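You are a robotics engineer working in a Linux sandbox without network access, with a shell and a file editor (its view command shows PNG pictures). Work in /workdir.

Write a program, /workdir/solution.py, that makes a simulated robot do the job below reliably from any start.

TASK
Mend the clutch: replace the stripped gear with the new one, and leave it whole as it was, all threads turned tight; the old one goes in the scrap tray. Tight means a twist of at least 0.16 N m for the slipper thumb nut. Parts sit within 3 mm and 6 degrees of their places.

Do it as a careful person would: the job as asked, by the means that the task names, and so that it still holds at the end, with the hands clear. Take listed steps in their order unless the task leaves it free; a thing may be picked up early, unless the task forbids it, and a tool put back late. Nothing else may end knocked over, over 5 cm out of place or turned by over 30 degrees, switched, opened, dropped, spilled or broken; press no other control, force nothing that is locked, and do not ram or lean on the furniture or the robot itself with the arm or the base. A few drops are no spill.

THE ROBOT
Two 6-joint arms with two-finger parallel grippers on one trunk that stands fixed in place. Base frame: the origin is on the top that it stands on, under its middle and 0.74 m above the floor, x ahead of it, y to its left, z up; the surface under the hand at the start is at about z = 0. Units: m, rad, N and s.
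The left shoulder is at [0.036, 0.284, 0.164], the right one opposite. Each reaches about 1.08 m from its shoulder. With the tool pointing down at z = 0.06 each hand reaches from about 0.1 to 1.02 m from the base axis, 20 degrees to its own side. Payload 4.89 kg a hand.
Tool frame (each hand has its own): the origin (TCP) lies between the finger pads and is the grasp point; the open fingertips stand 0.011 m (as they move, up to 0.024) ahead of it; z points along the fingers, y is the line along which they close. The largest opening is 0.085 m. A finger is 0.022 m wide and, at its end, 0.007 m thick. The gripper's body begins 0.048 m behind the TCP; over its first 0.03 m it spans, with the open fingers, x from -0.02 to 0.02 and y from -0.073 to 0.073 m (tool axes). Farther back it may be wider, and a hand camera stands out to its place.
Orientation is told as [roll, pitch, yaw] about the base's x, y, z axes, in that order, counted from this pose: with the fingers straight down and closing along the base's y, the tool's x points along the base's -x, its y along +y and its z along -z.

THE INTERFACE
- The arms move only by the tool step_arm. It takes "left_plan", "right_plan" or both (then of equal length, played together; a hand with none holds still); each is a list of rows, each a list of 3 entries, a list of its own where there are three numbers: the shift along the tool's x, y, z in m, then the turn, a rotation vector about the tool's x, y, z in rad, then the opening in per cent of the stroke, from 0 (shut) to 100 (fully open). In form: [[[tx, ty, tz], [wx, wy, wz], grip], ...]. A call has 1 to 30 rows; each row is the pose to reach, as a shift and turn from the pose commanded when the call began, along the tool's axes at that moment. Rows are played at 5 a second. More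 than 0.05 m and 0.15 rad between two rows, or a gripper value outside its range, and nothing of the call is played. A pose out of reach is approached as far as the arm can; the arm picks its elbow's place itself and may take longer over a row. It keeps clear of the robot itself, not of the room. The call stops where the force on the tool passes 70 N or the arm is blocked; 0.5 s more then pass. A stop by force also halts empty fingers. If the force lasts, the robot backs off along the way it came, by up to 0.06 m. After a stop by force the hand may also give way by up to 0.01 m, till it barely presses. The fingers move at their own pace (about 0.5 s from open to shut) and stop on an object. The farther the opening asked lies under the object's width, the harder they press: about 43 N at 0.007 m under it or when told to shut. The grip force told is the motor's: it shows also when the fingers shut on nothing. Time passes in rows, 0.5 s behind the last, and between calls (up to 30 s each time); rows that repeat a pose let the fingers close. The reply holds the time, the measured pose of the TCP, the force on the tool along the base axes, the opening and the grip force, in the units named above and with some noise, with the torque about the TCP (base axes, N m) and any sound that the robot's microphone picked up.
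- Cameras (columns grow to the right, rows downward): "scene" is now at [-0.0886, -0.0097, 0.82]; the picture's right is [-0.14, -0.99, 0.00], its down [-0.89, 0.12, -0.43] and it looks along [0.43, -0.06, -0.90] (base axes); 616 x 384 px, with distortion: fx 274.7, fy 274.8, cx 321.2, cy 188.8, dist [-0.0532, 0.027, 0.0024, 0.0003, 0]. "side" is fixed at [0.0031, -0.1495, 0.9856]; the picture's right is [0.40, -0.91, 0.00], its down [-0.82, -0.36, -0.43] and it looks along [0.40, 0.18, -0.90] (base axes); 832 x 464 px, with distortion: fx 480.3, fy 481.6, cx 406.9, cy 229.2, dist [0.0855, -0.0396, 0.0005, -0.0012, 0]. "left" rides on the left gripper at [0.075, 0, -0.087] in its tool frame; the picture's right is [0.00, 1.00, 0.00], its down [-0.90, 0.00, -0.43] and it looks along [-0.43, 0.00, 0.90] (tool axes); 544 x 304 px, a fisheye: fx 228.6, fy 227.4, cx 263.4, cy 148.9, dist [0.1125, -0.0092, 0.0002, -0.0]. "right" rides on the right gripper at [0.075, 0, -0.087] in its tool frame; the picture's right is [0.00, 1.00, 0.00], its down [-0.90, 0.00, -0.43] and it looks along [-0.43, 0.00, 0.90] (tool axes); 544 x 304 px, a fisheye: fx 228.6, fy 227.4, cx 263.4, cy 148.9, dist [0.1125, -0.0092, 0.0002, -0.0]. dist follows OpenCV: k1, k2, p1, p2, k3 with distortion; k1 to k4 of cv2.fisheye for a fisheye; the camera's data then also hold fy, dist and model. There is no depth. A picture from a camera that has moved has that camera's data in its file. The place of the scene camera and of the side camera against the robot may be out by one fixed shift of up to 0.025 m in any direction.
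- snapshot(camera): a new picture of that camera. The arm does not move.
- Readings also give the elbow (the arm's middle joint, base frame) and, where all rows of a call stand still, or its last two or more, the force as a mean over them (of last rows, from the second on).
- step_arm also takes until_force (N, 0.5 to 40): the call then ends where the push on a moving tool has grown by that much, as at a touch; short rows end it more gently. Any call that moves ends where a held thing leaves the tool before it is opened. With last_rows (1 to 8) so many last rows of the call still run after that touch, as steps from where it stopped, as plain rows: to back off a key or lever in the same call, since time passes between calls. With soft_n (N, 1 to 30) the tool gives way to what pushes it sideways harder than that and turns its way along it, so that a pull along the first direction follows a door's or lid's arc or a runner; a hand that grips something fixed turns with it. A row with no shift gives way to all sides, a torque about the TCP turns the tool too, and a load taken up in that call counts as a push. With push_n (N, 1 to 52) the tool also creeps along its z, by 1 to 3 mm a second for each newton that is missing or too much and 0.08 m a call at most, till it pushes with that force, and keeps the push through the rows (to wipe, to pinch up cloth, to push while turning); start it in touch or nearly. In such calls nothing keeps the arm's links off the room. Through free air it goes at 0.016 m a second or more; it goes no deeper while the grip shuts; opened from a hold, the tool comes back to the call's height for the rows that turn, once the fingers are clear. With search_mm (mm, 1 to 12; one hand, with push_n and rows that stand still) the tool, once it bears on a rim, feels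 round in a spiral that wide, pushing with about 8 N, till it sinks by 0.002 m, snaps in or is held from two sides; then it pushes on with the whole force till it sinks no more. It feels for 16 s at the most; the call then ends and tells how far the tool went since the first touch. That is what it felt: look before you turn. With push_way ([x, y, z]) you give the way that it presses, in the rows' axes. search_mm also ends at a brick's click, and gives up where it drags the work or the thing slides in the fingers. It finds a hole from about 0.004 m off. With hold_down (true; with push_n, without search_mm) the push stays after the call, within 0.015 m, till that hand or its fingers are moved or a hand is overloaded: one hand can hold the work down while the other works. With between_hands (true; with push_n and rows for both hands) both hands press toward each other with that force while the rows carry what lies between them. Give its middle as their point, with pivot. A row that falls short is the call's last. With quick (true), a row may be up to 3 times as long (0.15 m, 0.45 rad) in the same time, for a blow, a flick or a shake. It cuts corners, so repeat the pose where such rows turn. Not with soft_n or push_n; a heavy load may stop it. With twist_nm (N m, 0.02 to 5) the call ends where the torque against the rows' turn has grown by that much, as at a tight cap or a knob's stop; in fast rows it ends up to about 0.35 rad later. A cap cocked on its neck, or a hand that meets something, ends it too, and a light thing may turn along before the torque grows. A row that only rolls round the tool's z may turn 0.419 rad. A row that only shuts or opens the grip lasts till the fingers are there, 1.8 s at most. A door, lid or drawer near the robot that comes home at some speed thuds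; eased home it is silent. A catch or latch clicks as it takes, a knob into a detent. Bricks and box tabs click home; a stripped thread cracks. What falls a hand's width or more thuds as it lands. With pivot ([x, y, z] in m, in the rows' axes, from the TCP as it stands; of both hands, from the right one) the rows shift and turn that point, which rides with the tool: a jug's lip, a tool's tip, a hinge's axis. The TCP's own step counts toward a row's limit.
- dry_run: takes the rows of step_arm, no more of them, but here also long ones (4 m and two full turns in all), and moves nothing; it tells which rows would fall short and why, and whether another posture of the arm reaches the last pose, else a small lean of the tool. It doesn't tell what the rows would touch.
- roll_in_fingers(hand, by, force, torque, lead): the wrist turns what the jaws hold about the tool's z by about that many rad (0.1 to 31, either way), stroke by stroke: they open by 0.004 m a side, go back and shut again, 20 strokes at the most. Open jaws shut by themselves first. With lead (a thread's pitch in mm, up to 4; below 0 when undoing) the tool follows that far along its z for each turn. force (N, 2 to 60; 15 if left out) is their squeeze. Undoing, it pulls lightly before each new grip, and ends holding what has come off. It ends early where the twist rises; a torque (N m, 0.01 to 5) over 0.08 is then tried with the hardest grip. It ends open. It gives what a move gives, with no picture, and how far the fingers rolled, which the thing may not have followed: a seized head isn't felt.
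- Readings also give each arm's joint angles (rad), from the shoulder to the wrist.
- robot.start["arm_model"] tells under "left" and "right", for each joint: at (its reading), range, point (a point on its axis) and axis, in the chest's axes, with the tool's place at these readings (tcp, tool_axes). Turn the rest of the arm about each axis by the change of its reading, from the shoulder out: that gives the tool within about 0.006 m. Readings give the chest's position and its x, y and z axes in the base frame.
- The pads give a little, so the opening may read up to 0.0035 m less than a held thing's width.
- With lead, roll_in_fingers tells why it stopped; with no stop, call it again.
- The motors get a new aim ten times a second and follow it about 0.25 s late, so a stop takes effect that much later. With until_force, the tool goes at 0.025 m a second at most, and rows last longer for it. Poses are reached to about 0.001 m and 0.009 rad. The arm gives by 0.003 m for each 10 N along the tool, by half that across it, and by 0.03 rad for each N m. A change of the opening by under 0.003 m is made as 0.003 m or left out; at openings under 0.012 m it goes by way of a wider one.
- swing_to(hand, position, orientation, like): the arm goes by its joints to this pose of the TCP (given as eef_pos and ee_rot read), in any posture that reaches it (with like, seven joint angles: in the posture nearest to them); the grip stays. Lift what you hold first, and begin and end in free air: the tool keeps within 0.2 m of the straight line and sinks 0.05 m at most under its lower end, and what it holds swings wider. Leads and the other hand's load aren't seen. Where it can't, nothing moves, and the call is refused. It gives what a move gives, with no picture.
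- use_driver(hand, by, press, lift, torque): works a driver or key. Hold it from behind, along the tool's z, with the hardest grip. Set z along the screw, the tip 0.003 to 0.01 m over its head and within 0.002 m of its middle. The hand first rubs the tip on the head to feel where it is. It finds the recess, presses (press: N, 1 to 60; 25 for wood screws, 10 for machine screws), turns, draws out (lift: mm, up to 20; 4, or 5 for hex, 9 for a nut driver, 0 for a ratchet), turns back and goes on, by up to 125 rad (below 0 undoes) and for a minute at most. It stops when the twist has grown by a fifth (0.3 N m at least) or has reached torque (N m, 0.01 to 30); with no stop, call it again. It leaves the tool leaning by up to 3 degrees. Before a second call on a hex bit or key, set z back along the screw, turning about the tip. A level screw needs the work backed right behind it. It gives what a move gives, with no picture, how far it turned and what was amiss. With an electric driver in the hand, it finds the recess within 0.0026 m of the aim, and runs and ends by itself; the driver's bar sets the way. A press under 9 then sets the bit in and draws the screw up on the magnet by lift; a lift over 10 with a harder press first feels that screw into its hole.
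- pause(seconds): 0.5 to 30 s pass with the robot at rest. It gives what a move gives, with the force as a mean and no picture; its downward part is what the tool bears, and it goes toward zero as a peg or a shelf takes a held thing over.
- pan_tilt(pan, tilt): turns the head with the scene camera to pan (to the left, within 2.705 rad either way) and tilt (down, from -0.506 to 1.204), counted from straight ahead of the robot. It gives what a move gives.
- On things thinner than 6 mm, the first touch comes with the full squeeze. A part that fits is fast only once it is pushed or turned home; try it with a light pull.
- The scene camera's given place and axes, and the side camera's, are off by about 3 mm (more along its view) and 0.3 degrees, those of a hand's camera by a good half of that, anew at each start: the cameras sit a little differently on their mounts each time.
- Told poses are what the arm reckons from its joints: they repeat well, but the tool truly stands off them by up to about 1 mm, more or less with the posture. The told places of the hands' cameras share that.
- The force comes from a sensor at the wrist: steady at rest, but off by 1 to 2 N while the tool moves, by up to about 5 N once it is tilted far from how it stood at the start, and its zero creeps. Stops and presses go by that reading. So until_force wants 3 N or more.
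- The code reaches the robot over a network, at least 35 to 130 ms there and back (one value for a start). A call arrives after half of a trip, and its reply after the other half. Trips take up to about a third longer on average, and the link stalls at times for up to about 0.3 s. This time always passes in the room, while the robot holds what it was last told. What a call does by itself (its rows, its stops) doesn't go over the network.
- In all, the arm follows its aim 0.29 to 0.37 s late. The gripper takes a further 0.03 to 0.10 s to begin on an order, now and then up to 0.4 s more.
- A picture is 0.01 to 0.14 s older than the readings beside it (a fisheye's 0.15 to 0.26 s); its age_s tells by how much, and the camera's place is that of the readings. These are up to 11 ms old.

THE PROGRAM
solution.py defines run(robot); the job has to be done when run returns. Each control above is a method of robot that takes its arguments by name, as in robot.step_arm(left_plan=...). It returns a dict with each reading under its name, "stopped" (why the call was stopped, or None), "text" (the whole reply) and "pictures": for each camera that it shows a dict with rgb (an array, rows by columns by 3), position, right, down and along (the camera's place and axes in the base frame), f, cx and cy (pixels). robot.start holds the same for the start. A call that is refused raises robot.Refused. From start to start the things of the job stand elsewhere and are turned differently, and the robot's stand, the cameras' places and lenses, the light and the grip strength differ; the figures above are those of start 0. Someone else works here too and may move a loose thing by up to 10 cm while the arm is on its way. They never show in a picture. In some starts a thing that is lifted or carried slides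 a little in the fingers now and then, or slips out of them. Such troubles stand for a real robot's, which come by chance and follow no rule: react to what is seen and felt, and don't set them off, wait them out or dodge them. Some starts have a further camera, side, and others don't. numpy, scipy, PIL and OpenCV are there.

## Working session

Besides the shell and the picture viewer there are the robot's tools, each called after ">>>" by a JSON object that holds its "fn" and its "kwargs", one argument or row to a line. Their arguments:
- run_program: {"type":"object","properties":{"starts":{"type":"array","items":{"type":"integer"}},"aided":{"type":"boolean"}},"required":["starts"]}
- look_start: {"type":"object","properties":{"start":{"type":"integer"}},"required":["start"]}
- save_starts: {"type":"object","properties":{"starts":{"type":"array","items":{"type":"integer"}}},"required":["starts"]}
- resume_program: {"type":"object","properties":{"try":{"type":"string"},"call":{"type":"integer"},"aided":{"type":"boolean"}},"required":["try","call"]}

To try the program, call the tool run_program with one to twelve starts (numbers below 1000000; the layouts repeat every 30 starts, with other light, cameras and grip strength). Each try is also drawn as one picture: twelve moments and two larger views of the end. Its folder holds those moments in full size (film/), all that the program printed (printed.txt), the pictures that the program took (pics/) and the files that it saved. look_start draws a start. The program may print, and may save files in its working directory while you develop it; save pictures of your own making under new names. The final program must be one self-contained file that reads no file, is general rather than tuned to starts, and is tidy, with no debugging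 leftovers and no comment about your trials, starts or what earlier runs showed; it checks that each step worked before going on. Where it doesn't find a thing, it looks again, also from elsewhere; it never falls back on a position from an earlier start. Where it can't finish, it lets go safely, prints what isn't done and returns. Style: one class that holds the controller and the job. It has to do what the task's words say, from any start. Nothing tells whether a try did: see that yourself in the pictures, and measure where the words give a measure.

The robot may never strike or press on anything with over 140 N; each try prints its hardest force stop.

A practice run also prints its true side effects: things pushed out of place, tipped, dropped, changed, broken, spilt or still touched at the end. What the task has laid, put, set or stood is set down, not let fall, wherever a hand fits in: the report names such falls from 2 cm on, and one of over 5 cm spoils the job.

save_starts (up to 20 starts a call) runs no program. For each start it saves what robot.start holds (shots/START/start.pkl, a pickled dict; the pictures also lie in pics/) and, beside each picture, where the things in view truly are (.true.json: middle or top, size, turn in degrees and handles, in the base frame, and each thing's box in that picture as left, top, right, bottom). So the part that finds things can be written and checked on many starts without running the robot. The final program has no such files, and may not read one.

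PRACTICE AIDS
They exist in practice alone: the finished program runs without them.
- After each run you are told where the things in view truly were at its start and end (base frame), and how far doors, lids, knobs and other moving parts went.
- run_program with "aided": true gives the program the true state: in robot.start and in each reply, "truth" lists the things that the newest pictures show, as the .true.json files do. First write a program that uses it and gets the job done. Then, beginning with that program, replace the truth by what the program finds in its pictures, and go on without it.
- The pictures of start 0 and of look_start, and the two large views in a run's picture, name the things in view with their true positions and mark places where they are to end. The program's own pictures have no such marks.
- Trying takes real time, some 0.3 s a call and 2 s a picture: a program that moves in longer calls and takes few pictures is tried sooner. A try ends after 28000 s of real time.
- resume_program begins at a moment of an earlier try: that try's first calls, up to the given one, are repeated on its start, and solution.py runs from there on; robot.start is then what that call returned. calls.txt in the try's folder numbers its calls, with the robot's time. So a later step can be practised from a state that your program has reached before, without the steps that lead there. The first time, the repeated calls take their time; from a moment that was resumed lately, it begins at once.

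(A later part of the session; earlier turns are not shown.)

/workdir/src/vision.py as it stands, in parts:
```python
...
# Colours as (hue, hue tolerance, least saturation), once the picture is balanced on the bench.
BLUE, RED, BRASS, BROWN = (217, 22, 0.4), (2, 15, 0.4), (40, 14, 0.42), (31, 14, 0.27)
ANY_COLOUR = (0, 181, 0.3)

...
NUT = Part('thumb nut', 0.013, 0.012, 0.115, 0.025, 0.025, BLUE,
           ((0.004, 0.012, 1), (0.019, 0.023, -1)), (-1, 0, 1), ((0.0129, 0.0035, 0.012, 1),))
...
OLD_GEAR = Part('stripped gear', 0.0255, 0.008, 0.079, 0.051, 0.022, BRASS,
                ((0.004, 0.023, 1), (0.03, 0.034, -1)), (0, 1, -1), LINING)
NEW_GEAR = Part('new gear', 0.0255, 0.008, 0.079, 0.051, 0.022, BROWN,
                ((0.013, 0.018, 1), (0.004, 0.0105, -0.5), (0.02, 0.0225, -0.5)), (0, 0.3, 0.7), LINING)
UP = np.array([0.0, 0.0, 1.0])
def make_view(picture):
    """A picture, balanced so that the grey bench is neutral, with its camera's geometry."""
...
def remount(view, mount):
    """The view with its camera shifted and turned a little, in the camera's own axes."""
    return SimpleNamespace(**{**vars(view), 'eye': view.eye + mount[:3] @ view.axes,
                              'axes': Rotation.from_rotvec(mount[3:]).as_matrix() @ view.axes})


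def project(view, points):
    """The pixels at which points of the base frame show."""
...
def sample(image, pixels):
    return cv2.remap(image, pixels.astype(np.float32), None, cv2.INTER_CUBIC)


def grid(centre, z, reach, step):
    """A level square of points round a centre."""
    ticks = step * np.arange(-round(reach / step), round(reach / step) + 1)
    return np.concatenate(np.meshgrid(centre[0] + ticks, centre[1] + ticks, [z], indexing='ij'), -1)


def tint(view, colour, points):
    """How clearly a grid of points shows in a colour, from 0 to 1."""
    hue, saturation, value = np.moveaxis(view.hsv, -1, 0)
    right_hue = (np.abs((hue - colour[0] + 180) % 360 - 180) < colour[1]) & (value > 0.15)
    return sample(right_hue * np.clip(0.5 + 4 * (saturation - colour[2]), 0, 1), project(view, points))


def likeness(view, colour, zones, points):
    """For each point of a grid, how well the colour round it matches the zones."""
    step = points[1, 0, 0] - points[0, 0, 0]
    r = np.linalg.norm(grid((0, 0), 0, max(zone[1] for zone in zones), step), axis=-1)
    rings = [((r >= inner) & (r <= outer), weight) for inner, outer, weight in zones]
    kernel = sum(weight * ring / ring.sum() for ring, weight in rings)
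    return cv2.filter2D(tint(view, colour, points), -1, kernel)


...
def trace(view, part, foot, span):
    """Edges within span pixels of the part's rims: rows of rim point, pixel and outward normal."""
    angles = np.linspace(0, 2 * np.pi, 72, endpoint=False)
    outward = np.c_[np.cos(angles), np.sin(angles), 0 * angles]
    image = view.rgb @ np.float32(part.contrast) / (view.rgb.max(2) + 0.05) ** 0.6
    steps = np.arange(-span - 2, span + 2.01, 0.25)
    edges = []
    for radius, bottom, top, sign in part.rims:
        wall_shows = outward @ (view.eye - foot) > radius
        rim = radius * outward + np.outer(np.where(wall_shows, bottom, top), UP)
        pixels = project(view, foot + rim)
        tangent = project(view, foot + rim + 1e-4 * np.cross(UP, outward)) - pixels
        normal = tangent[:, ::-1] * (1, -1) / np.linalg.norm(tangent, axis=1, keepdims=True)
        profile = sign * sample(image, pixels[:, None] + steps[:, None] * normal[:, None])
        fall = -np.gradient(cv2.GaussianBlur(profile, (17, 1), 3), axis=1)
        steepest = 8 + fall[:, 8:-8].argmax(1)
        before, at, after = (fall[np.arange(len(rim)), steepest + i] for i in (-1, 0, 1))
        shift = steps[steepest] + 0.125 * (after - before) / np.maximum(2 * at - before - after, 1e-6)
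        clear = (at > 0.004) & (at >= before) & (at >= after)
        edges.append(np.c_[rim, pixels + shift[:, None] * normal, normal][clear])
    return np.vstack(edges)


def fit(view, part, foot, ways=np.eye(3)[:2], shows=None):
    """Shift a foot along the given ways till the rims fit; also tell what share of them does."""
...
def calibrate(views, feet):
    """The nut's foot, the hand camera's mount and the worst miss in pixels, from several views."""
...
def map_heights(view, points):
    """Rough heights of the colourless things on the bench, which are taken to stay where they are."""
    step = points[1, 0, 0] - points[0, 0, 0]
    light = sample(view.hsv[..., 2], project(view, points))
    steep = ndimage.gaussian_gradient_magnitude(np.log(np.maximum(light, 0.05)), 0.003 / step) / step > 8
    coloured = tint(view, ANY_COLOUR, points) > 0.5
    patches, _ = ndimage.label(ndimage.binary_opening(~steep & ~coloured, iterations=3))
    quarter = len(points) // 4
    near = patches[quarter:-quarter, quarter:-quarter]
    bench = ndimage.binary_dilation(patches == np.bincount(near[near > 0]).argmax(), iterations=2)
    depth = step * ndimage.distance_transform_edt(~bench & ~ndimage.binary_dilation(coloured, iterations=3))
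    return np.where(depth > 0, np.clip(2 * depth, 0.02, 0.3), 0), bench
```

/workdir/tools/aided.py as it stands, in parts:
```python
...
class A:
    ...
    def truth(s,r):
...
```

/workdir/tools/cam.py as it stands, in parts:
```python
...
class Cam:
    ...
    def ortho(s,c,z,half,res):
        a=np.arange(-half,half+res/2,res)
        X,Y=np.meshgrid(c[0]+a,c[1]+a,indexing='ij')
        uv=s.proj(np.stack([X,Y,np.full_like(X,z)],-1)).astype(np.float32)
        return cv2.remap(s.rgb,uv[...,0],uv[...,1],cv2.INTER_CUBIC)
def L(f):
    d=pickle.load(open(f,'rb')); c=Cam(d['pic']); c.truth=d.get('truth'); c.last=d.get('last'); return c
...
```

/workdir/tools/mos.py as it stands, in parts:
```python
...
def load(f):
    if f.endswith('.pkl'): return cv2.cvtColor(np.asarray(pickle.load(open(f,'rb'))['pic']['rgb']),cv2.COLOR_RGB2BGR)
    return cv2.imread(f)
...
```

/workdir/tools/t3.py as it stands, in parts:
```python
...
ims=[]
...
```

View /workdir/view/a.png

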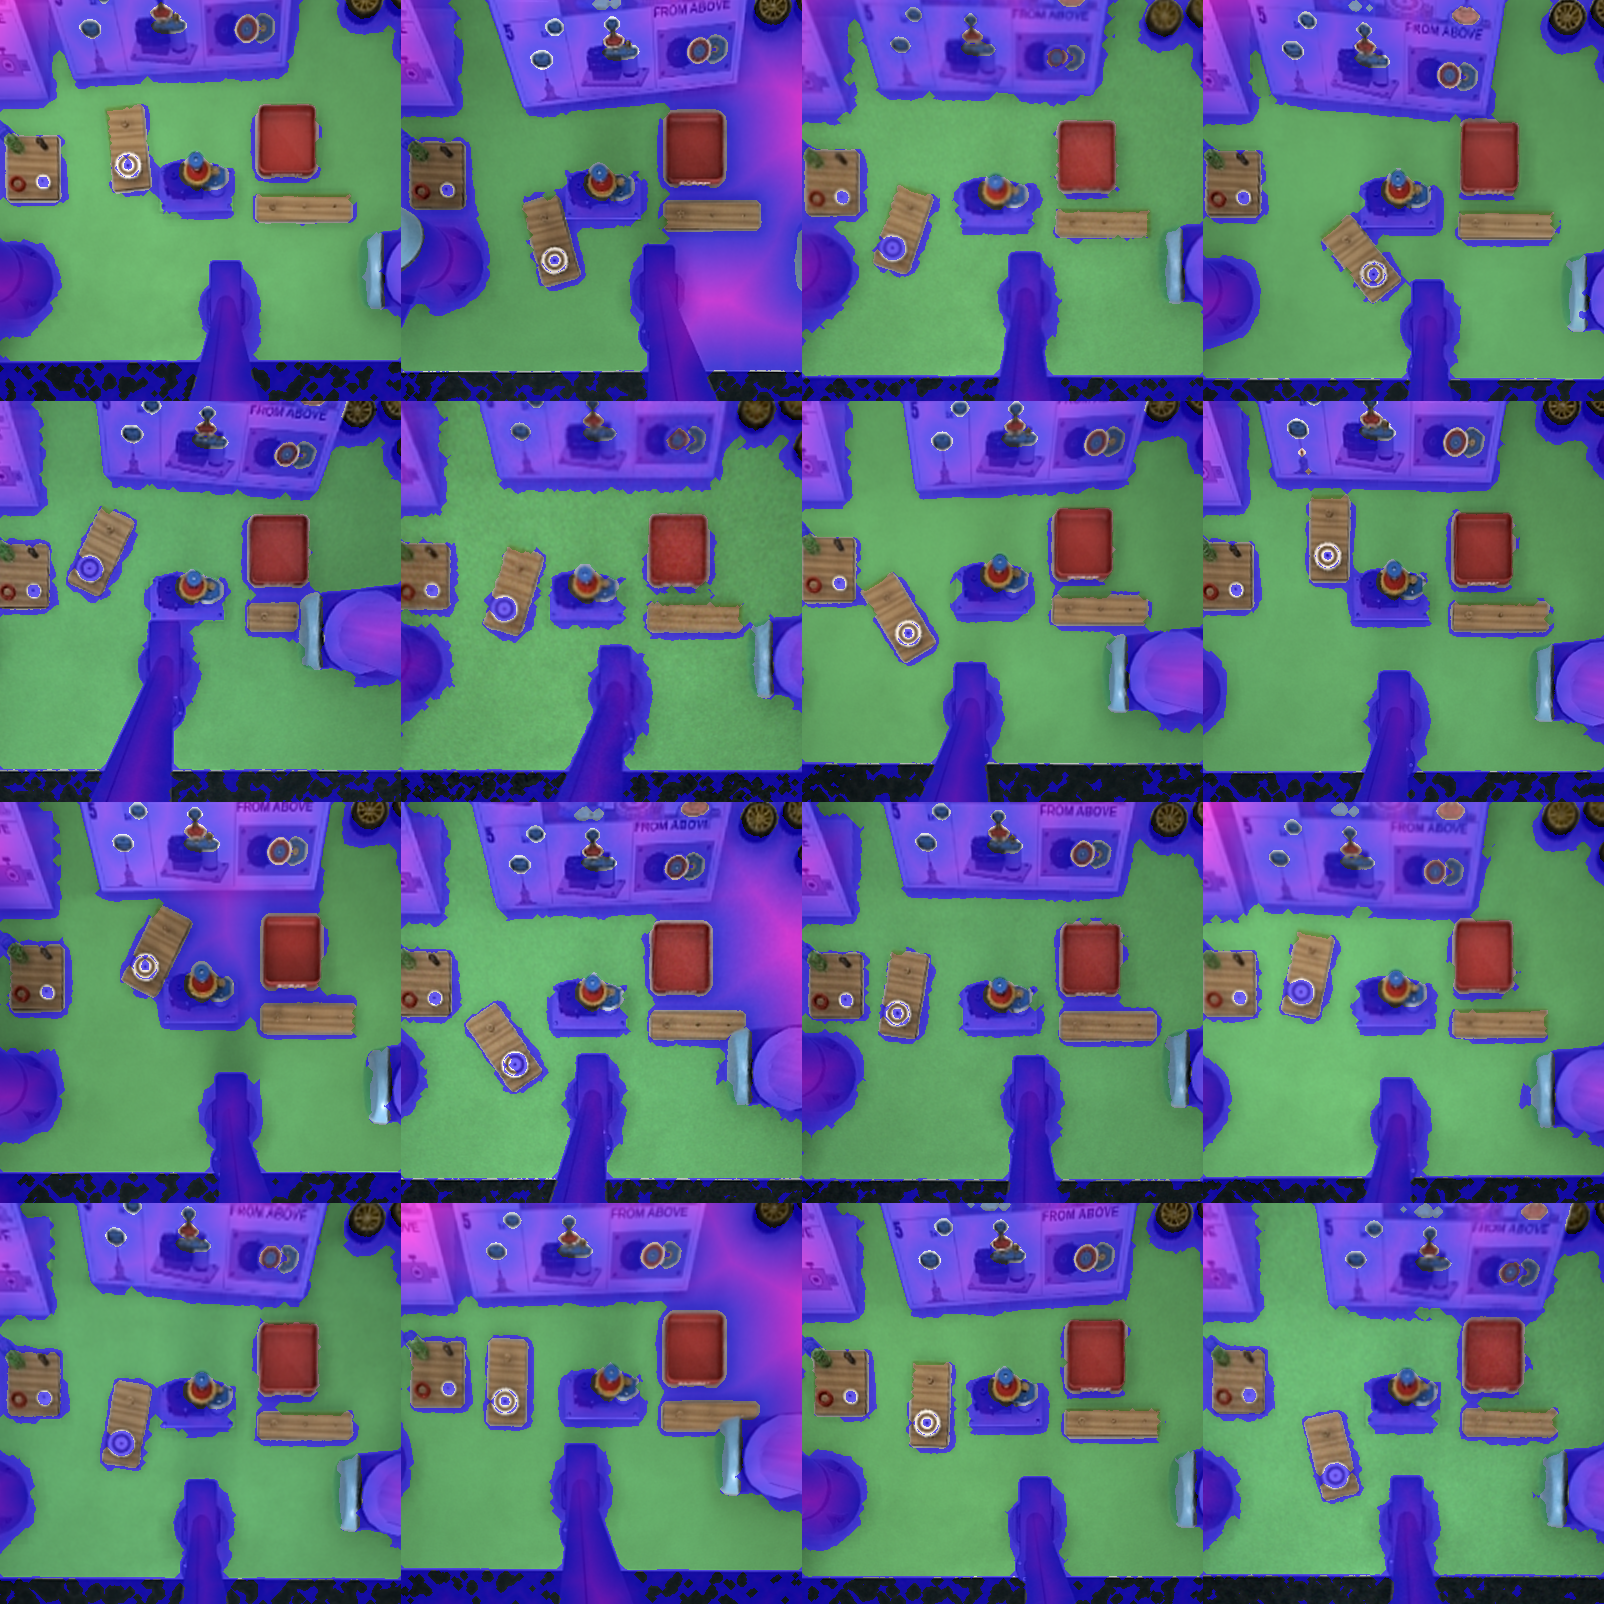

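```bash
cd /workdir && python3 - <<'E'
s=open('src/vision.py').read()
s=s.replace("""BLUE, RED, BRASS, BROWN = (217, 22, 0.4), (2, 15, 0.4), (40, 14, 0.42), (31, 14, 0.27)
ANY_COLOUR = (0, 181, 0.3)""","""BLUE, RED, BRASS, ANY_COLOUR = (217, 22, 0.4), (2, 15, 0.4), (40, 14, 0.42), (0, 181, 0.3)
WHITE = None  # Told by being brighter than its surroundings.""")
s=s.replace("""0.022, BROWN,
                ((0.013, 0.018, 1), (0.004, 0.0105, -0.5), (0.02, 0.0225, -0.5)),""","""0.022, WHITE,
                ((0.005, 0.0105, 0.5), (0.013, 0.018, -1), (0.02, 0.0225, 0.5)),""")
s=s.replace("""    hue, saturation, value = np.moveaxis(view.hsv, -1, 0)
""","""    pixels = project(view, points)
    if colour is WHITE:
        light = sample(view.rgb[..., 2], pixels) + 0.1
        return np.clip(0.5 + 4 * (light / ndimage.gaussian_filter(light, 0.005 / spacing(points)) - 1), 0, 1)
    hue, saturation, value = np.moveaxis(view.hsv, -1, 0)
""").replace("0, 1), project(view, points))","0, 1), pixels)")
s=s.replace("step = points[1, 0, 0] - points[0, 0, 0]","step = spacing(points)")
s=s.replace("def tint(","def spacing(points):\n    return points[1, 0, 0] - points[0, 0, 0]\n\n\ndef tint(")
i=s.index("    coloured = tint(view, ANY_COLOUR")
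s=s[:i]+'''    coloured = tint(view, ANY_COLOUR, points) > 0.5
    patches, count = ndimage.label(ndimage.binary_opening(~steep & ~coloured, iterations=3))
    index = np.arange(1, count + 1)
    shade = ndimage.mean(light, patches, index) / np.median(light[patches > 0])
    area = np.bincount(patches.ravel())[1:] * step ** 2
    print([(round(a*1e4),round(float(b),2)) for a,b in zip(area,shade) if a>0.002])
    bench = np.isin(patches, index[(area > 0.003) & (shade > 0.65) & (shade < 1.15)])
    fixed = ~ndimage.binary_dilation(bench | ndimage.binary_fill_holes(coloured), iterations=2)
    fixed = ndimage.binary_fill_holes(ndimage.binary_opening(fixed, iterations=4))
    return np.minimum(2 * step * ndimage.distance_transform_edt(fixed), 0.3), bench
'''
open('src/vision.py','w').write(s)
E
python3 tools/t3.py; python3 - <<'E'
import sys,glob; sys.path.insert(0,'/workdir/tools')
from cam import *
c=L('/workdir/runs/015_start16/012_overview.pkl'); S=c.truth['stripped gear']['centre']; ims=[]
for z in (0.006,0.075):
    im=cv2.cvtColor(c.ortho(S,z,0.1,0.0004),cv2.COLOR_RGB2BGR)[::-1,::-1].copy()
    im[::50]=(0,255,0); im[:,::50]=(0,255,0); ims.append(im)
grid(ims,2,'/workdir/view/b.png')
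E
```

```text
014_start1   clutch 0.67/0.08 e18.0 ov 0.48/0.10 e 0.0 gear 1.00/0.71 e17.0 tray [18.32 -0.05] motor [ -0.76 -36.63] 0.4
[(78, 0.4), (3148, 0.98), (32, 0.36), (27, 0.59), (26, 1.17), (107, 1.24), (27, 1.22), (30, 1.24), (25, 1.22)]
014_start10  clutch 0.65/0.04 e12.6 ov 0.59/0.10 e 2.0 gear 0.99/0.79 e11.0 tray [  5.3  -14.09] motor [ -1.95 -36.46] 0.3
[(81, 0.44), (55, 0.45), (1064, 0.97), (1748, 0.99), (47, 0.45), (28, 0.39), (21, 0.39), (111, 1.47), (29, 1.11), (46, 1.45), (41, 1.42), (27, 1.21), (41, 1.47)]
014_start13  clutch 0.56/0.01 e12.6 ov 0.42/0.09 e 2.8 gear 0.99/0.86 e13.0 tray [-12.32   4.05] motor [ -3.47 -37.9 ] 0.2
[(42, 0.39), (3135, 0.98), (28, 0.36), (25, 0.61), (171, 1.21), (26, 1.18), (45, 1.22)]
014_start18  clutch 0.65/0.13 e14.1 ov 0.57/0.10 e 2.0 gear 0.99/0.84 e16.3 tray [-14.26   0.94] motor [ -3.36 -37.34] 0.2
[(49, 0.44), (3095, 0.98), (29, 0.56), (32, 0.38), (26, 1.17), (186, 1.26), (58, 1.26), (29, 1.23)]
014_start19  clutch 0.55/0.12 e18.4 ov 0.53/0.11 e 2.0 gear 0.98/0.81 e21.4 tray [ 3.65 17.95] motor [ -1.48 -37.84] 0.3
[(167, 0.39), (3088, 0.97), (164, 0.93), (23, 0.6), (97, 1.18), (21, 1.19), (38, 1.19), (45, 1.19)]
014_start9   clutch 0.58/0.16 e20.1 ov 0.52/0.10 e 2.0 gear 0.99/0.80 e22.2 tray [ 2.83 18.92] motor [ -0.46 -37.68] 0.2
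[(3099, 0.98), (20, 0.58), (149, 1.27), (35, 1.23)]
015_start11  clutch 0.68/0.08 e20.0 ov 0.59/0.10 e 2.0 gear 1.00/0.65 e20.6 tray [16. 13.] motor [ -1.42 -37.44] 0.3
[(105, 0.41), (3053, 0.97), (152, 1.01), (29, 0.57), (24, 1.3), (113, 1.36), (46, 1.36), (28, 1.34), (37, 1.35)]
015_start12  clutch 0.70/0.10 e16.5 ov 0.56/0.10 e 2.0 gear 0.99/0.68 e18.4 tray [ 4.82 14.85] motor [ -1.98 -39.  ] 0.3
[(72, 0.41), (3174, 0.98), (88, 1.03), (28, 0.58), (104, 1.33), (21, 1.33), (33, 1.32), (35, 1.34), (31, 1.32)]
015_start14  clutch 0.67/0.07 e10.0 ov 0.61/0.10 e 2.0 gear 1.00/0.76 e 8.1 tray [  1.65 -10.05] motor [ -3.45 -36.72] 0.3
[(81, 0.41), (2730, 0.97), (25, 0.38), (27, 0.41), (207, 0.86), (24, 0.72), (22, 1.18), (112, 1.52), (30, 1.31), (52, 1.51), (45, 1.46), (29, 1.46)]
015_start15  clutch 0.60/0.14 e18.9 ov 0.57/0.11 e 0.0 gear 0.99/0.78 e20.2 tray [-11.  15.] motor [ -1.02 -36.47] 0.2
[(55, 0.37), (2369, 1.0), (51, 0.95), (22, 1.11), (25, 0.62), (566, 0.84), (149, 1.2), (37, 1.18), (23, 1.19), (31, 1.22)]
015_start16  clutch 0.63/0.13 e14.6 ov 0.52/0.10 e 0.0 gear 0.99/0.85 e14.3 tray [-13.  -4.] motor [ -1.51 -36.94] 0.3
[(35, 0.38), (3056, 0.98), (24, 0.58), (25, 0.36), (104, 1.33), (26, 1.24), (47, 1.33), (38, 1.29)]
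015_start2   clutch 0.62/0.12 e14.4 ov 0.58/0.11 e 2.0 gear 0.99/0.80 e17.2 tray [-8.59 12.87] motor [  1.32 -36.67] 0.2
[(26, 0.38), (3024, 0.96), (80, 0.97), (20, 0.35), (26, 0.66), (181, 1.25), (46, 1.23), (24, 1.24)]
015_start3   clutch 0.58/0.01 e10.2 ov 0.56/0.10 e 2.0 gear 0.99/0.78 e10.2 tray [-9.35 -2.05] motor [ -2.38 -37.31] 0.2
[(46, 0.4), (3188, 0.97), (41, 1.03), (32, 0.37), (26, 0.59), (23, 1.2), (158, 1.29), (29, 1.26), (43, 1.28)]
015_start4   clutch 0.67/0.06 e14.1 ov 0.56/0.09 e 4.0 gear 0.99/0.77 e12.8 tray [ 11.35 -10.44] motor [  3.9  -37.08] 0.3
[(93, 0.39), (29, 0.38), (2248, 1.0), (72, 0.99), (28, 0.51), (633, 0.81), (23, 1.33), (107, 1.42), (44, 1.41), (39, 1.35), (34, 1.38)]
015_start5   clutch 0.66/0.11 e12.6 ov 0.58/0.11 e 0.0 gear 0.99/0.75 e13.4 tray [ -3.55 -14.18] motor [ -1.74 -36.96] 0.3
[(45, 0.42), (3013, 0.98), (31, 0.38), (28, 0.54), (26, 0.39), (26, 1.19), (112, 1.32), (47, 1.31), (32, 1.24), (41, 1.27), (28, 1.24), (28, 1.32)]
015_start6   clutch 0.61/0.00 e 7.2 ov 0.55/0.10 e 2.0 gear 0.99/0.72 e 7.1 tray [-5. -6.] motor [ -0.32 -38.17] 0.2
[(2957, 0.97), (24, 1.06), (26, 0.36), (24, 0.61), (30, 1.12), (156, 1.18), (42, 1.16), (31, 1.17), (26, 1.2)]
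015_start7   clutch 0.64/0.00 e18.4 ov 0.57/0.10 e 2.0 gear 0.99/0.71 e17.1 tray [18. -4.] motor [ -1.29 -38.14] 0.2
[(81, 0.44), (25, 0.45), (2519, 1.0), (27, 1.13), (32, 0.39), (28, 0.52), (586, 0.85), (30, 1.24), (134, 1.32), (33, 1.31), (33, 1.29)]
015_start8   clutch 0.68/0.07 e 8.9 ov 0.63/0.11 e 0.0 gear 1.00/0.75 e 8.5 tray [10.1  -2.95] motor [ -0.46 -36.67] 0.3
[(63, 0.44), (23, 0.45), (2835, 0.97), (122, 1.02), (29, 0.54), (109, 1.23), (29, 1.22), (41, 1.23), (46, 1.23), (33, 1.22), (26, 1.2), (35, 1.23)]
```

View /workdir/view/a.png

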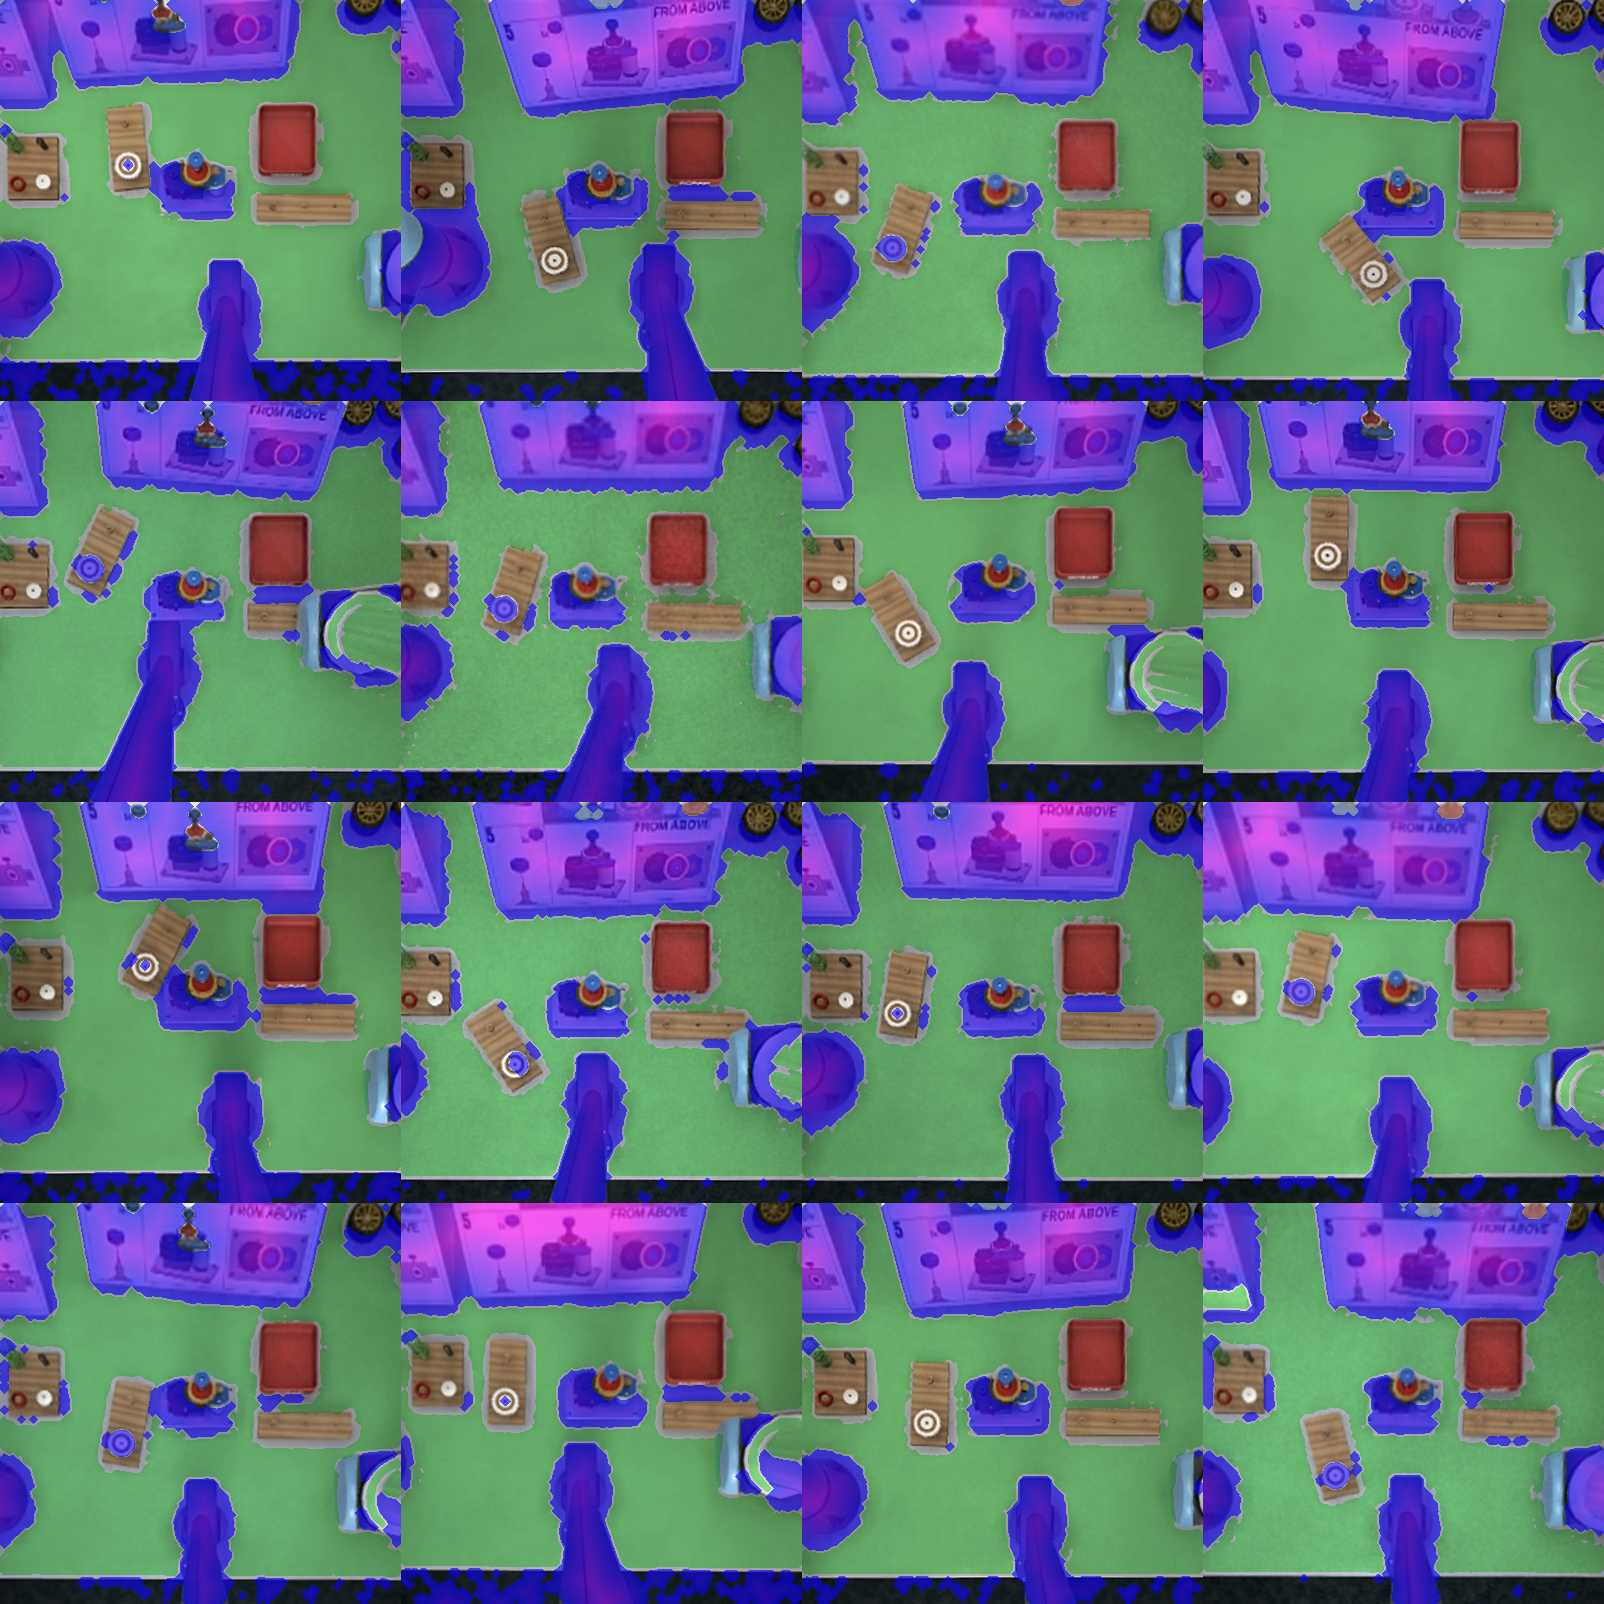

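View /workdir/view/b.png

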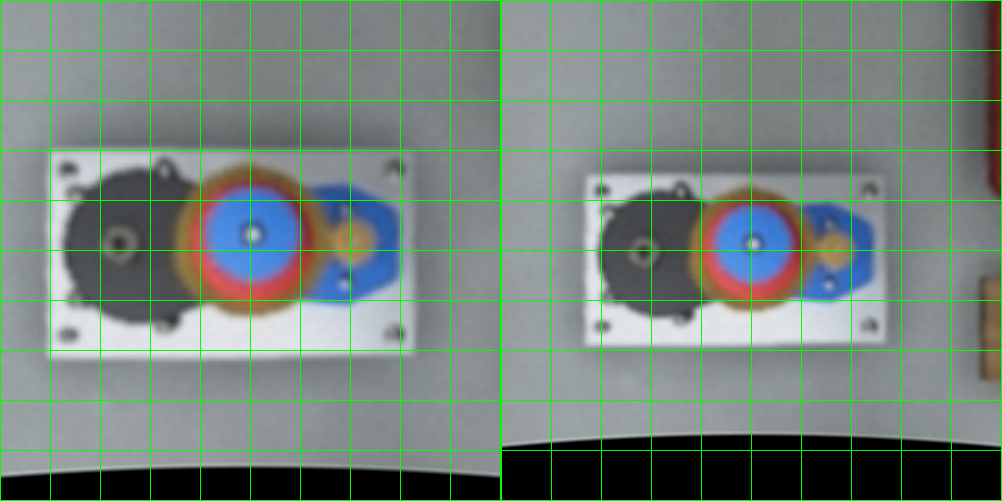

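```bash
cd /workdir && sed -i '/print(\[(round(a\*1e4)/d; s/(shade < 1.15)/(shade < 1.1)/' src/vision.py && cat > tools/t4.py <<'E'
import sys,glob,pickle,time; sys.path.insert(0,'src')
from vision import *
np.set_printoptions(precision=2,suppress=True,linewidth=220,sign=' ',floatmode='fixed')
ld=lambda f: pickle.load(open(f,'rb'))
for i,d in enumerate(sorted(glob.glob('runs/01[45]*'))):
    if d.endswith('t2'): continue
    D=[ld(f) for f in glob.glob(d+'/*overview.pkl')+sorted(glob.glob(d+'/*cal.pkl'))]
    if i==0: print({k:v for k,v in D[-1]['pic'].items() if k!='rgb'},D[-1]['last']['right_eef_pos'],D[-1]['last']['right_ee_rot'])
    S=np.array(D[1]['truth']['stripped gear']['centre'][:2]); V=[make_view(x['pic']) for x in D]
    s,m,res=calibrate(V,[fit(v,NUT,np.r_[S,.115])[0] for v in V])
    r=[(fit(remount(v,m),NUT,np.r_[S,.115])[0][:2]-s)*1e3 for v in V]
    out=[]
    for tag,P in (('stripped_held',OLD_GEAR),('stripped_over',OLD_GEAR),('new_held',NEW_GEAR),('new_over',NEW_GEAR),('new_tip',NEW_GEAR)):
        x=ld(glob.glob(d+f'/*{tag}.pkl')[0]); tcp=np.array(x['last']['right_eef_pos']); Rz=Rotation.from_euler('xyz',x['last']['right_ee_rot']).as_matrix()
        out.append((Rz.T@(fit(remount(make_view(x['pic']),m),P,tcp-P.hold*UP)[0]-tcp))[1]*1e3)
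    x=ld(glob.glob(d+'/*nut_grip.pkl')[0]); x=ld(sorted(glob.glob(d+'/*nut_grip.pkl'))[0])
    print(d[9:].ljust(8),*r,'inhand y',np.array(out),'nutgrip dx',round((x['last']['right_eef_pos'][0]-s[0])*1e3,2),'Fx',x['last']['right_ft_force'][0])
E
python3 tools/t4.py
```

```text
{'position': array([ 0.24, -0.03,  0.24]), 'right': array([-1.00,  0.00,  0.00]), 'down': array([ 0.00,  0.90,  0.43]), 'along': array([ 0.00,  0.43, -0.90]), 'f': 228.6, 'cx': 263.4, 'cy': 148.9, 'fy': 227.4, 'dist': array([ 0.11, -0.01,  0.00, -0.00]), 'model': 'fisheye', 'age_s': 0.201} [0.2404, 0.0506, 0.1501] [0.002, -0.004, 1.569]
start1   [ 0.00  0.00] [ 0.00  0.00] [ 0.00  0.00] [ 0.00  0.00] [ 0.00  0.00] inhand y [ 1.67  1.28  2.20  0.00  2.47] nutgrip dx 0.0 Fx 0.6
start10  [-0.06 -2.30] [-0.01 -3.32] [ 0.04 -0.06] [ 0.04 -0.06] [ 0.04 -0.06] inhand y [-0.07 -0.07 -0.04 -0.04 -0.04] nutgrip dx -0.06 Fx 1.0
start13  [ 0.96 -0.20] [ 0.46 -0.08] [ 0.46 -0.08] [ 0.46 -0.08] [ 0.46 -0.08] inhand y [-1.55  0.32  0.40  2.54  2.60] nutgrip dx 0.56 Fx -0.8
start18  [ 1.12 -0.50] [ 0.16 -0.03] [ 0.16 -0.03] [ 0.16 -0.03] [ 0.16 -0.03] inhand y [-0.04 -0.04 -0.04  0.00 -0.04] nutgrip dx 0.26 Fx -0.6
start19  [ 0.10  0.47] [ 0.10  0.47] [ 0.10  0.47] [ 0.10  0.47] [-0.62 -1.71] inhand y [ 2.43  2.62  1.61  0.00 -0.51] nutgrip dx 0.0 Fx 0.0
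start9   [ 0.00  0.00] [ 0.00  0.00] [ 0.00  0.00] [ 0.00  0.00] [ 0.00  0.00] inhand y [-0.04 -0.04 -0.04 -0.04 -0.04] nutgrip dx 0.0 Fx 0.2
start11  [ 0.00  0.00] [ 0.00  0.00] [ 0.00  0.00] [ 0.00  0.00] [ 0.00  0.00] inhand y [ 1.11  0.00  0.00  0.00  0.00] nutgrip dx 0.0 Fx -0.2
start12  [ 0.96 -0.07] [-4.69  1.42] [ 0.96 -0.07] [ 0.96 -0.07] [-0.08 -0.20] inhand y [ 0.02  0.02  0.04  0.07  0.07] nutgrip dx 0.76 Fx -1.1
start14  [ 1.32  0.07] [ 0.17  0.01] [ 0.17  0.01] [ 0.17  0.01] [ 0.19  4.41] inhand y [-0.15 -0.20 -0.77 -0.73 -1.53] nutgrip dx 0.57 Fx -0.2
start15  [ 0.00  0.00] [ 0.00  0.00] [ 0.00  0.00] [ 0.00  0.00] [ 0.00  0.00] inhand y [ 0.00  0.00  0.00  0.00  2.19] nutgrip dx -0.1 Fx 0.1
start16  [ 0.00  0.00] [ 0.00  0.00] [ 0.00  0.00] [ 0.00  0.00] [ 0.00  0.00] inhand y [-0.09 -0.04  2.50 -0.04 -0.04] nutgrip dx 0.1 Fx 0.4
start3   [ 0.00  0.00] [ 0.00  0.00] [ 0.00  0.00] [ 0.00  0.00] [ 0.00  0.00] inhand y [ 0.00  0.00  0.00  0.04  0.04] nutgrip dx 0.1 Fx -0.8
start4   [-4.71 -0.74] [-2.69  3.64] [-0.63 -0.89] [-0.24  1.90] [ 0.52  0.43] inhand y [-1.44 -1.00 -0.68 -1.49 -0.64] nutgrip dx -0.31 Fx -0.2
start5   [ 0.00  0.00] [ 0.00  0.00] [ 0.00  0.00] [ 0.00  0.00] [ 0.00  0.00] inhand y [-0.04 -0.04 -0.04 -0.04 -0.04] nutgrip dx -0.1 Fx -0.9
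start6   [ 0.00  0.00] [ 0.00  0.00] [ 0.00  0.00] [ 0.00  0.00] [ 0.00  0.00] inhand y [-0.04 -0.07  0.00  0.00  0.00] nutgrip dx -0.4 Fx -0.5
start7   [ 0.44  3.39] [ 0.64  0.06] [ 0.64  0.06] [ 0.64  0.06] [-1.23  0.26] inhand y [ 1.88  1.18 -0.04  2.02  2.14] nutgrip dx 0.44 Fx 0.2
start8   [-1.05  0.12] [-1.05  0.12] [-1.05  0.12] [ 2.28  0.62] [ 1.25 -0.87] inhand y [ 0.04  0.04  2.04  2.09  1.54] nutgrip dx -0.95 Fx 0.8
```

```bash
cd /workdir && sed -i 's/tangent\[:, ::-1\] \* (1, -1)/tangent[:, ::-1] * (-1, 1)/' src/vision.py && python3 tools/t4.py | tail -17; python3 -c "
import pickle,numpy as np
x=pickle.load(open('runs/014_start1/020_cal.pkl','rb'))['pic']; print([x[k].tolist() for k in ('position','right','down','along')])"
```

```text
start1   [ 0.14  0.13] [-0.22 -0.11] [-0.47  0.06] [-0.02 -0.04] [-0.18  0.33] inhand y [ 0.17  0.13  0.20 -0.18  0.29] nutgrip dx -0.19 Fx 0.6
start10  [-0.05  0.03] [ 0.16 -0.21] [-0.21 -0.05] [ 0.23 -0.09] [-0.05  0.34] inhand y [ 0.18  0.41  0.50  0.53  0.45] nutgrip dx 0.33 Fx 1.0
start13  [ 0.17 -0.11] [-0.34  0.06] [-0.02  0.05] [-0.08 -0.10] [ 0.16  0.07] inhand y [-0.09 -0.46 -0.02 -0.36 -0.42] nutgrip dx 0.09 Fx -0.8
start18  [ 0.03 -0.10] [-0.10 -0.09] [-0.01  0.06] [ 0.01 -0.04] [ 0.01  0.08] inhand y [-0.30 -0.31 -0.40 -0.06 -0.60] nutgrip dx -0.12 Fx -0.6
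start19  [-0.09  0.07] [ 0.23 -0.13] [-0.09  0.19] [-0.27  0.02] [ 0.10 -0.30] inhand y [ 0.14 -0.26 -0.40 -0.54 -0.31] nutgrip dx -0.23 Fx 0.0
start9   [ 0.18  0.03] [-0.27 -0.15] [ 0.00  0.01] [ 0.04 -0.17] [ 0.00  0.20] inhand y [-0.77 -0.55 -0.52 -0.63 -0.65] nutgrip dx -0.53 Fx 0.2
start11  [-0.02  0.13] [ 0.10 -0.25] [-0.20  0.04] [-0.00 -0.11] [ 0.07  0.21] inhand y [ 0.48  0.27  0.48  0.39  0.43] nutgrip dx 0.2 Fx -0.2
start12  [ 0.18 -0.09] [-0.41  0.00] [ 0.12 -0.02] [ 0.12 -0.03] [-0.03  0.14] inhand y [-0.35 -0.33 -0.52 -0.34 -0.51] nutgrip dx -0.67 Fx -1.1
start14  [-0.01 -0.12] [ 0.00  0.04] [-0.10 -0.02] [ 0.04 -0.07] [ 0.03  0.14] inhand y [-0.17  0.19  0.01  0.02  0.24] nutgrip dx 0.19 Fx -0.2
start15  [ 0.07 -0.01] [-0.18  0.11] [-0.03 -0.01] [-0.00 -0.07] [ 0.12  0.05] inhand y [-0.47 -0.59 -0.70 -0.46 -0.62] nutgrip dx -0.46 Fx 0.1
start16  [ 0.11 -0.06] [-0.20 -0.03] [-0.11  0.02] [-0.02 -0.07] [ 0.11  0.16] inhand y [-0.35  0.26 -0.35 -0.36 -0.15] nutgrip dx -0.06 Fx 0.4
start3   [-0.01 -0.07] [-0.14 -0.03] [ 0.10  0.11] [ 0.12 -0.03] [ 0.09  0.07] inhand y [-0.47 -0.47 -0.15 -0.32 -0.07] nutgrip dx -0.18 Fx -0.8
start4   [ 0.24 -0.00] [-0.24 -0.04] [ 0.05  0.07] [-0.11  0.01] [ 0.05 -0.33] inhand y [ 0.97  0.48  0.56  0.46  0.36] nutgrip dx 0.57 Fx -0.2
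start5   [ 0.17  0.06] [-0.36 -0.08] [ 0.03 -0.03] [ 0.09 -0.09] [ 0.04  0.22] inhand y [ 0.28 -0.16 -0.16  0.03 -0.01] nutgrip dx 0.08 Fx -0.9
start6   [ 0.03 -0.18] [ 0.02 -0.14] [-0.11  0.07] [ 0.00 -0.10] [ 0.05  0.17] inhand y [-0.23 -0.15 -0.35 -0.29  0.21] nutgrip dx -0.3 Fx -0.5
start7   [ 0.22 -0.02] [-0.30 -0.12] [-0.11  0.09] [ 0.08 -0.08] [ 0.08  0.05] inhand y [ 0.57  0.31  0.69  0.28  0.41] nutgrip dx 0.43 Fx 0.2
start8   [ 0.11  0.01] [-0.08 -0.06] [-0.22  0.07] [ 0.02 -0.15] [ 0.09  0.03] inhand y [ 0.48  0.71  0.66  0.52  0.34] nutgrip dx 0.65 Fx 0.8
[[0.2403, -0.0251, 0.2373], [-1.0, 0.0027, 0.0006], [0.0027, 0.9009, 0.434], [0.0005, 0.434, -0.9009]]
```

```bash
cd /workdir && cat > tools/t5.py <<'E'
import sys,glob,pickle,time; sys.path.insert(0,'src')
from vision import *
np.set_printoptions(precision=2,suppress=True,linewidth=220,sign=' ',floatmode='fixed')
ld=lambda f: pickle.load(open(f,'rb'))
for i,d in enumerate(['runs/014_start1','runs/014_start9','runs/015_start8']):
    for f in sorted(glob.glob(d+'/*.pkl')):
        if not any(t in f for t in ('cal','overview','new_held','stripped_over')): continue
        x=ld(f); tcp=np.array(x['last']['right_eef_pos']); R=Rotation.from_euler('xyz',x['last']['right_ee_rot']).as_matrix()@np.diag([-1,1,-1]); v=make_view(x['pic'])
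        e=v.eye-tcp-R@[.075,0,-.087]
        print(f[9:-4].ljust(26),'base',e*1e3,'tool',R.T@e*1e3,Rotation.from_matrix(v.axes@R).as_rotvec()*1e3,x['last']['right_ee_rot'])
E
python3 tools/t5.py
```

```text
start1/012_overview        base [-0.50 -0.35  0.60] tool [ 0.50 -0.35 -0.60] [  350.18   349.59 -1544.45] [0.0, 0.0, 0.002]
start1/014_cal             base [-0.10 -0.35  1.10] tool [ 0.10 -0.35 -1.10] [  350.69   349.10 -1543.93] [0.0, 0.0, 0.002]
start1/016_cal             base [-0.40 -0.18  0.50] tool [ 0.40 -0.17 -0.50] [  349.53   350.40 -1543.94] [0.002, 0.0, 0.002]
start1/018_cal             base [-0.07 -0.44  0.45] tool [-0.07  0.44 -0.45] [  347.43   348.42 -1543.16] [0.003, -0.002, 3.14]
start1/020_cal             base [-0.14 -0.35  0.50] tool [ 0.35  0.14 -0.50] [  347.77   350.14 -1543.05] [0.002, -0.004, 1.569]
start1/098_stripped_over   base [-0.22 -0.33  0.95] tool [ 0.32  0.22 -0.95] [  347.16   349.60 -1543.77] [0.0, -0.002, 1.571]
start1/117_new_held        base [-0.32 -0.03  0.55] tool [ 0.02  0.32 -0.55] [  347.12   349.86 -1543.95] [0.0, -0.002, 1.571]
start9/012_overview        base [ 0.50 -0.39  1.10] tool [-0.50 -0.39 -1.10] [  349.18   350.00 -1541.31] [-0.001, 0.0, 0.0]
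start9/014_cal             base [ 0.20 -0.50  0.80] tool [-0.20 -0.50 -0.80] [  349.16   350.29 -1541.18] [0.0, 0.0, 0.0]
start9/016_cal             base [ 0.00 -0.10  1.10] tool [ 0.00 -0.10 -1.10] [  349.07   350.60 -1541.30] [0.0, 0.0, 0.0]
start9/018_cal             base [ 0.43 -0.13  1.05] tool [ 0.42  0.13 -1.05] [  348.63   346.55 -1542.05] [0.003, -0.002, -3.142]
start9/020_cal             base [ 0.26 -0.23  0.95] tool [ 0.23 -0.26 -0.95] [  347.08   348.33 -1542.23] [0.002, -0.002, 1.573]
start9/097_stripped_over   base [ 0.56 -0.30  0.70] tool [ 0.30 -0.56 -0.70] [  347.40   348.64 -1541.57] [0.002, 0.0, 1.573]
start9/114_new_held        base [ 0.36 -0.10  0.60] tool [ 0.10 -0.36 -0.60] [  347.07   349.65 -1541.31] [0.002, 0.0, 1.573]
start8/012_overview        base [-0.50  0.00  0.90] tool [ 0.50  0.00 -0.90] [  349.24   349.49 -1544.02] [0.0, 0.0, 0.0]
start8/014_cal             base [-0.80  0.30  1.00] tool [ 0.80  0.30 -1.00] [  349.83   349.03 -1544.17] [0.0, 0.0, 0.0]
start8/016_cal             base [-0.70  0.10  0.90] tool [ 0.70  0.10 -0.90] [  349.45   349.28 -1544.03] [0.0, 0.0, 0.0]
start8/018_cal             base [-0.57  0.02  1.15] tool [-0.58 -0.02 -1.15] [  347.08   349.72 -1543.88] [0.004, -0.002, 3.138]
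start8/020_cal             base [-0.44  0.07  0.95] tool [-0.08  0.44 -0.95] [  348.56   349.98 -1543.89] [0.002, -0.002, 1.573]
start8/099_stripped_over   base [-0.39  0.30  0.70] tool [-0.30  0.39 -0.70] [  349.86   349.07 -1543.04] [-0.002, 0.0, 1.569]
start8/118_new_held        base [-0.32  0.10  1.10] tool [-0.10  0.31 -1.10] [  350.21   348.92 -1542.90] [-0.004, 0.0, 1.569]
```

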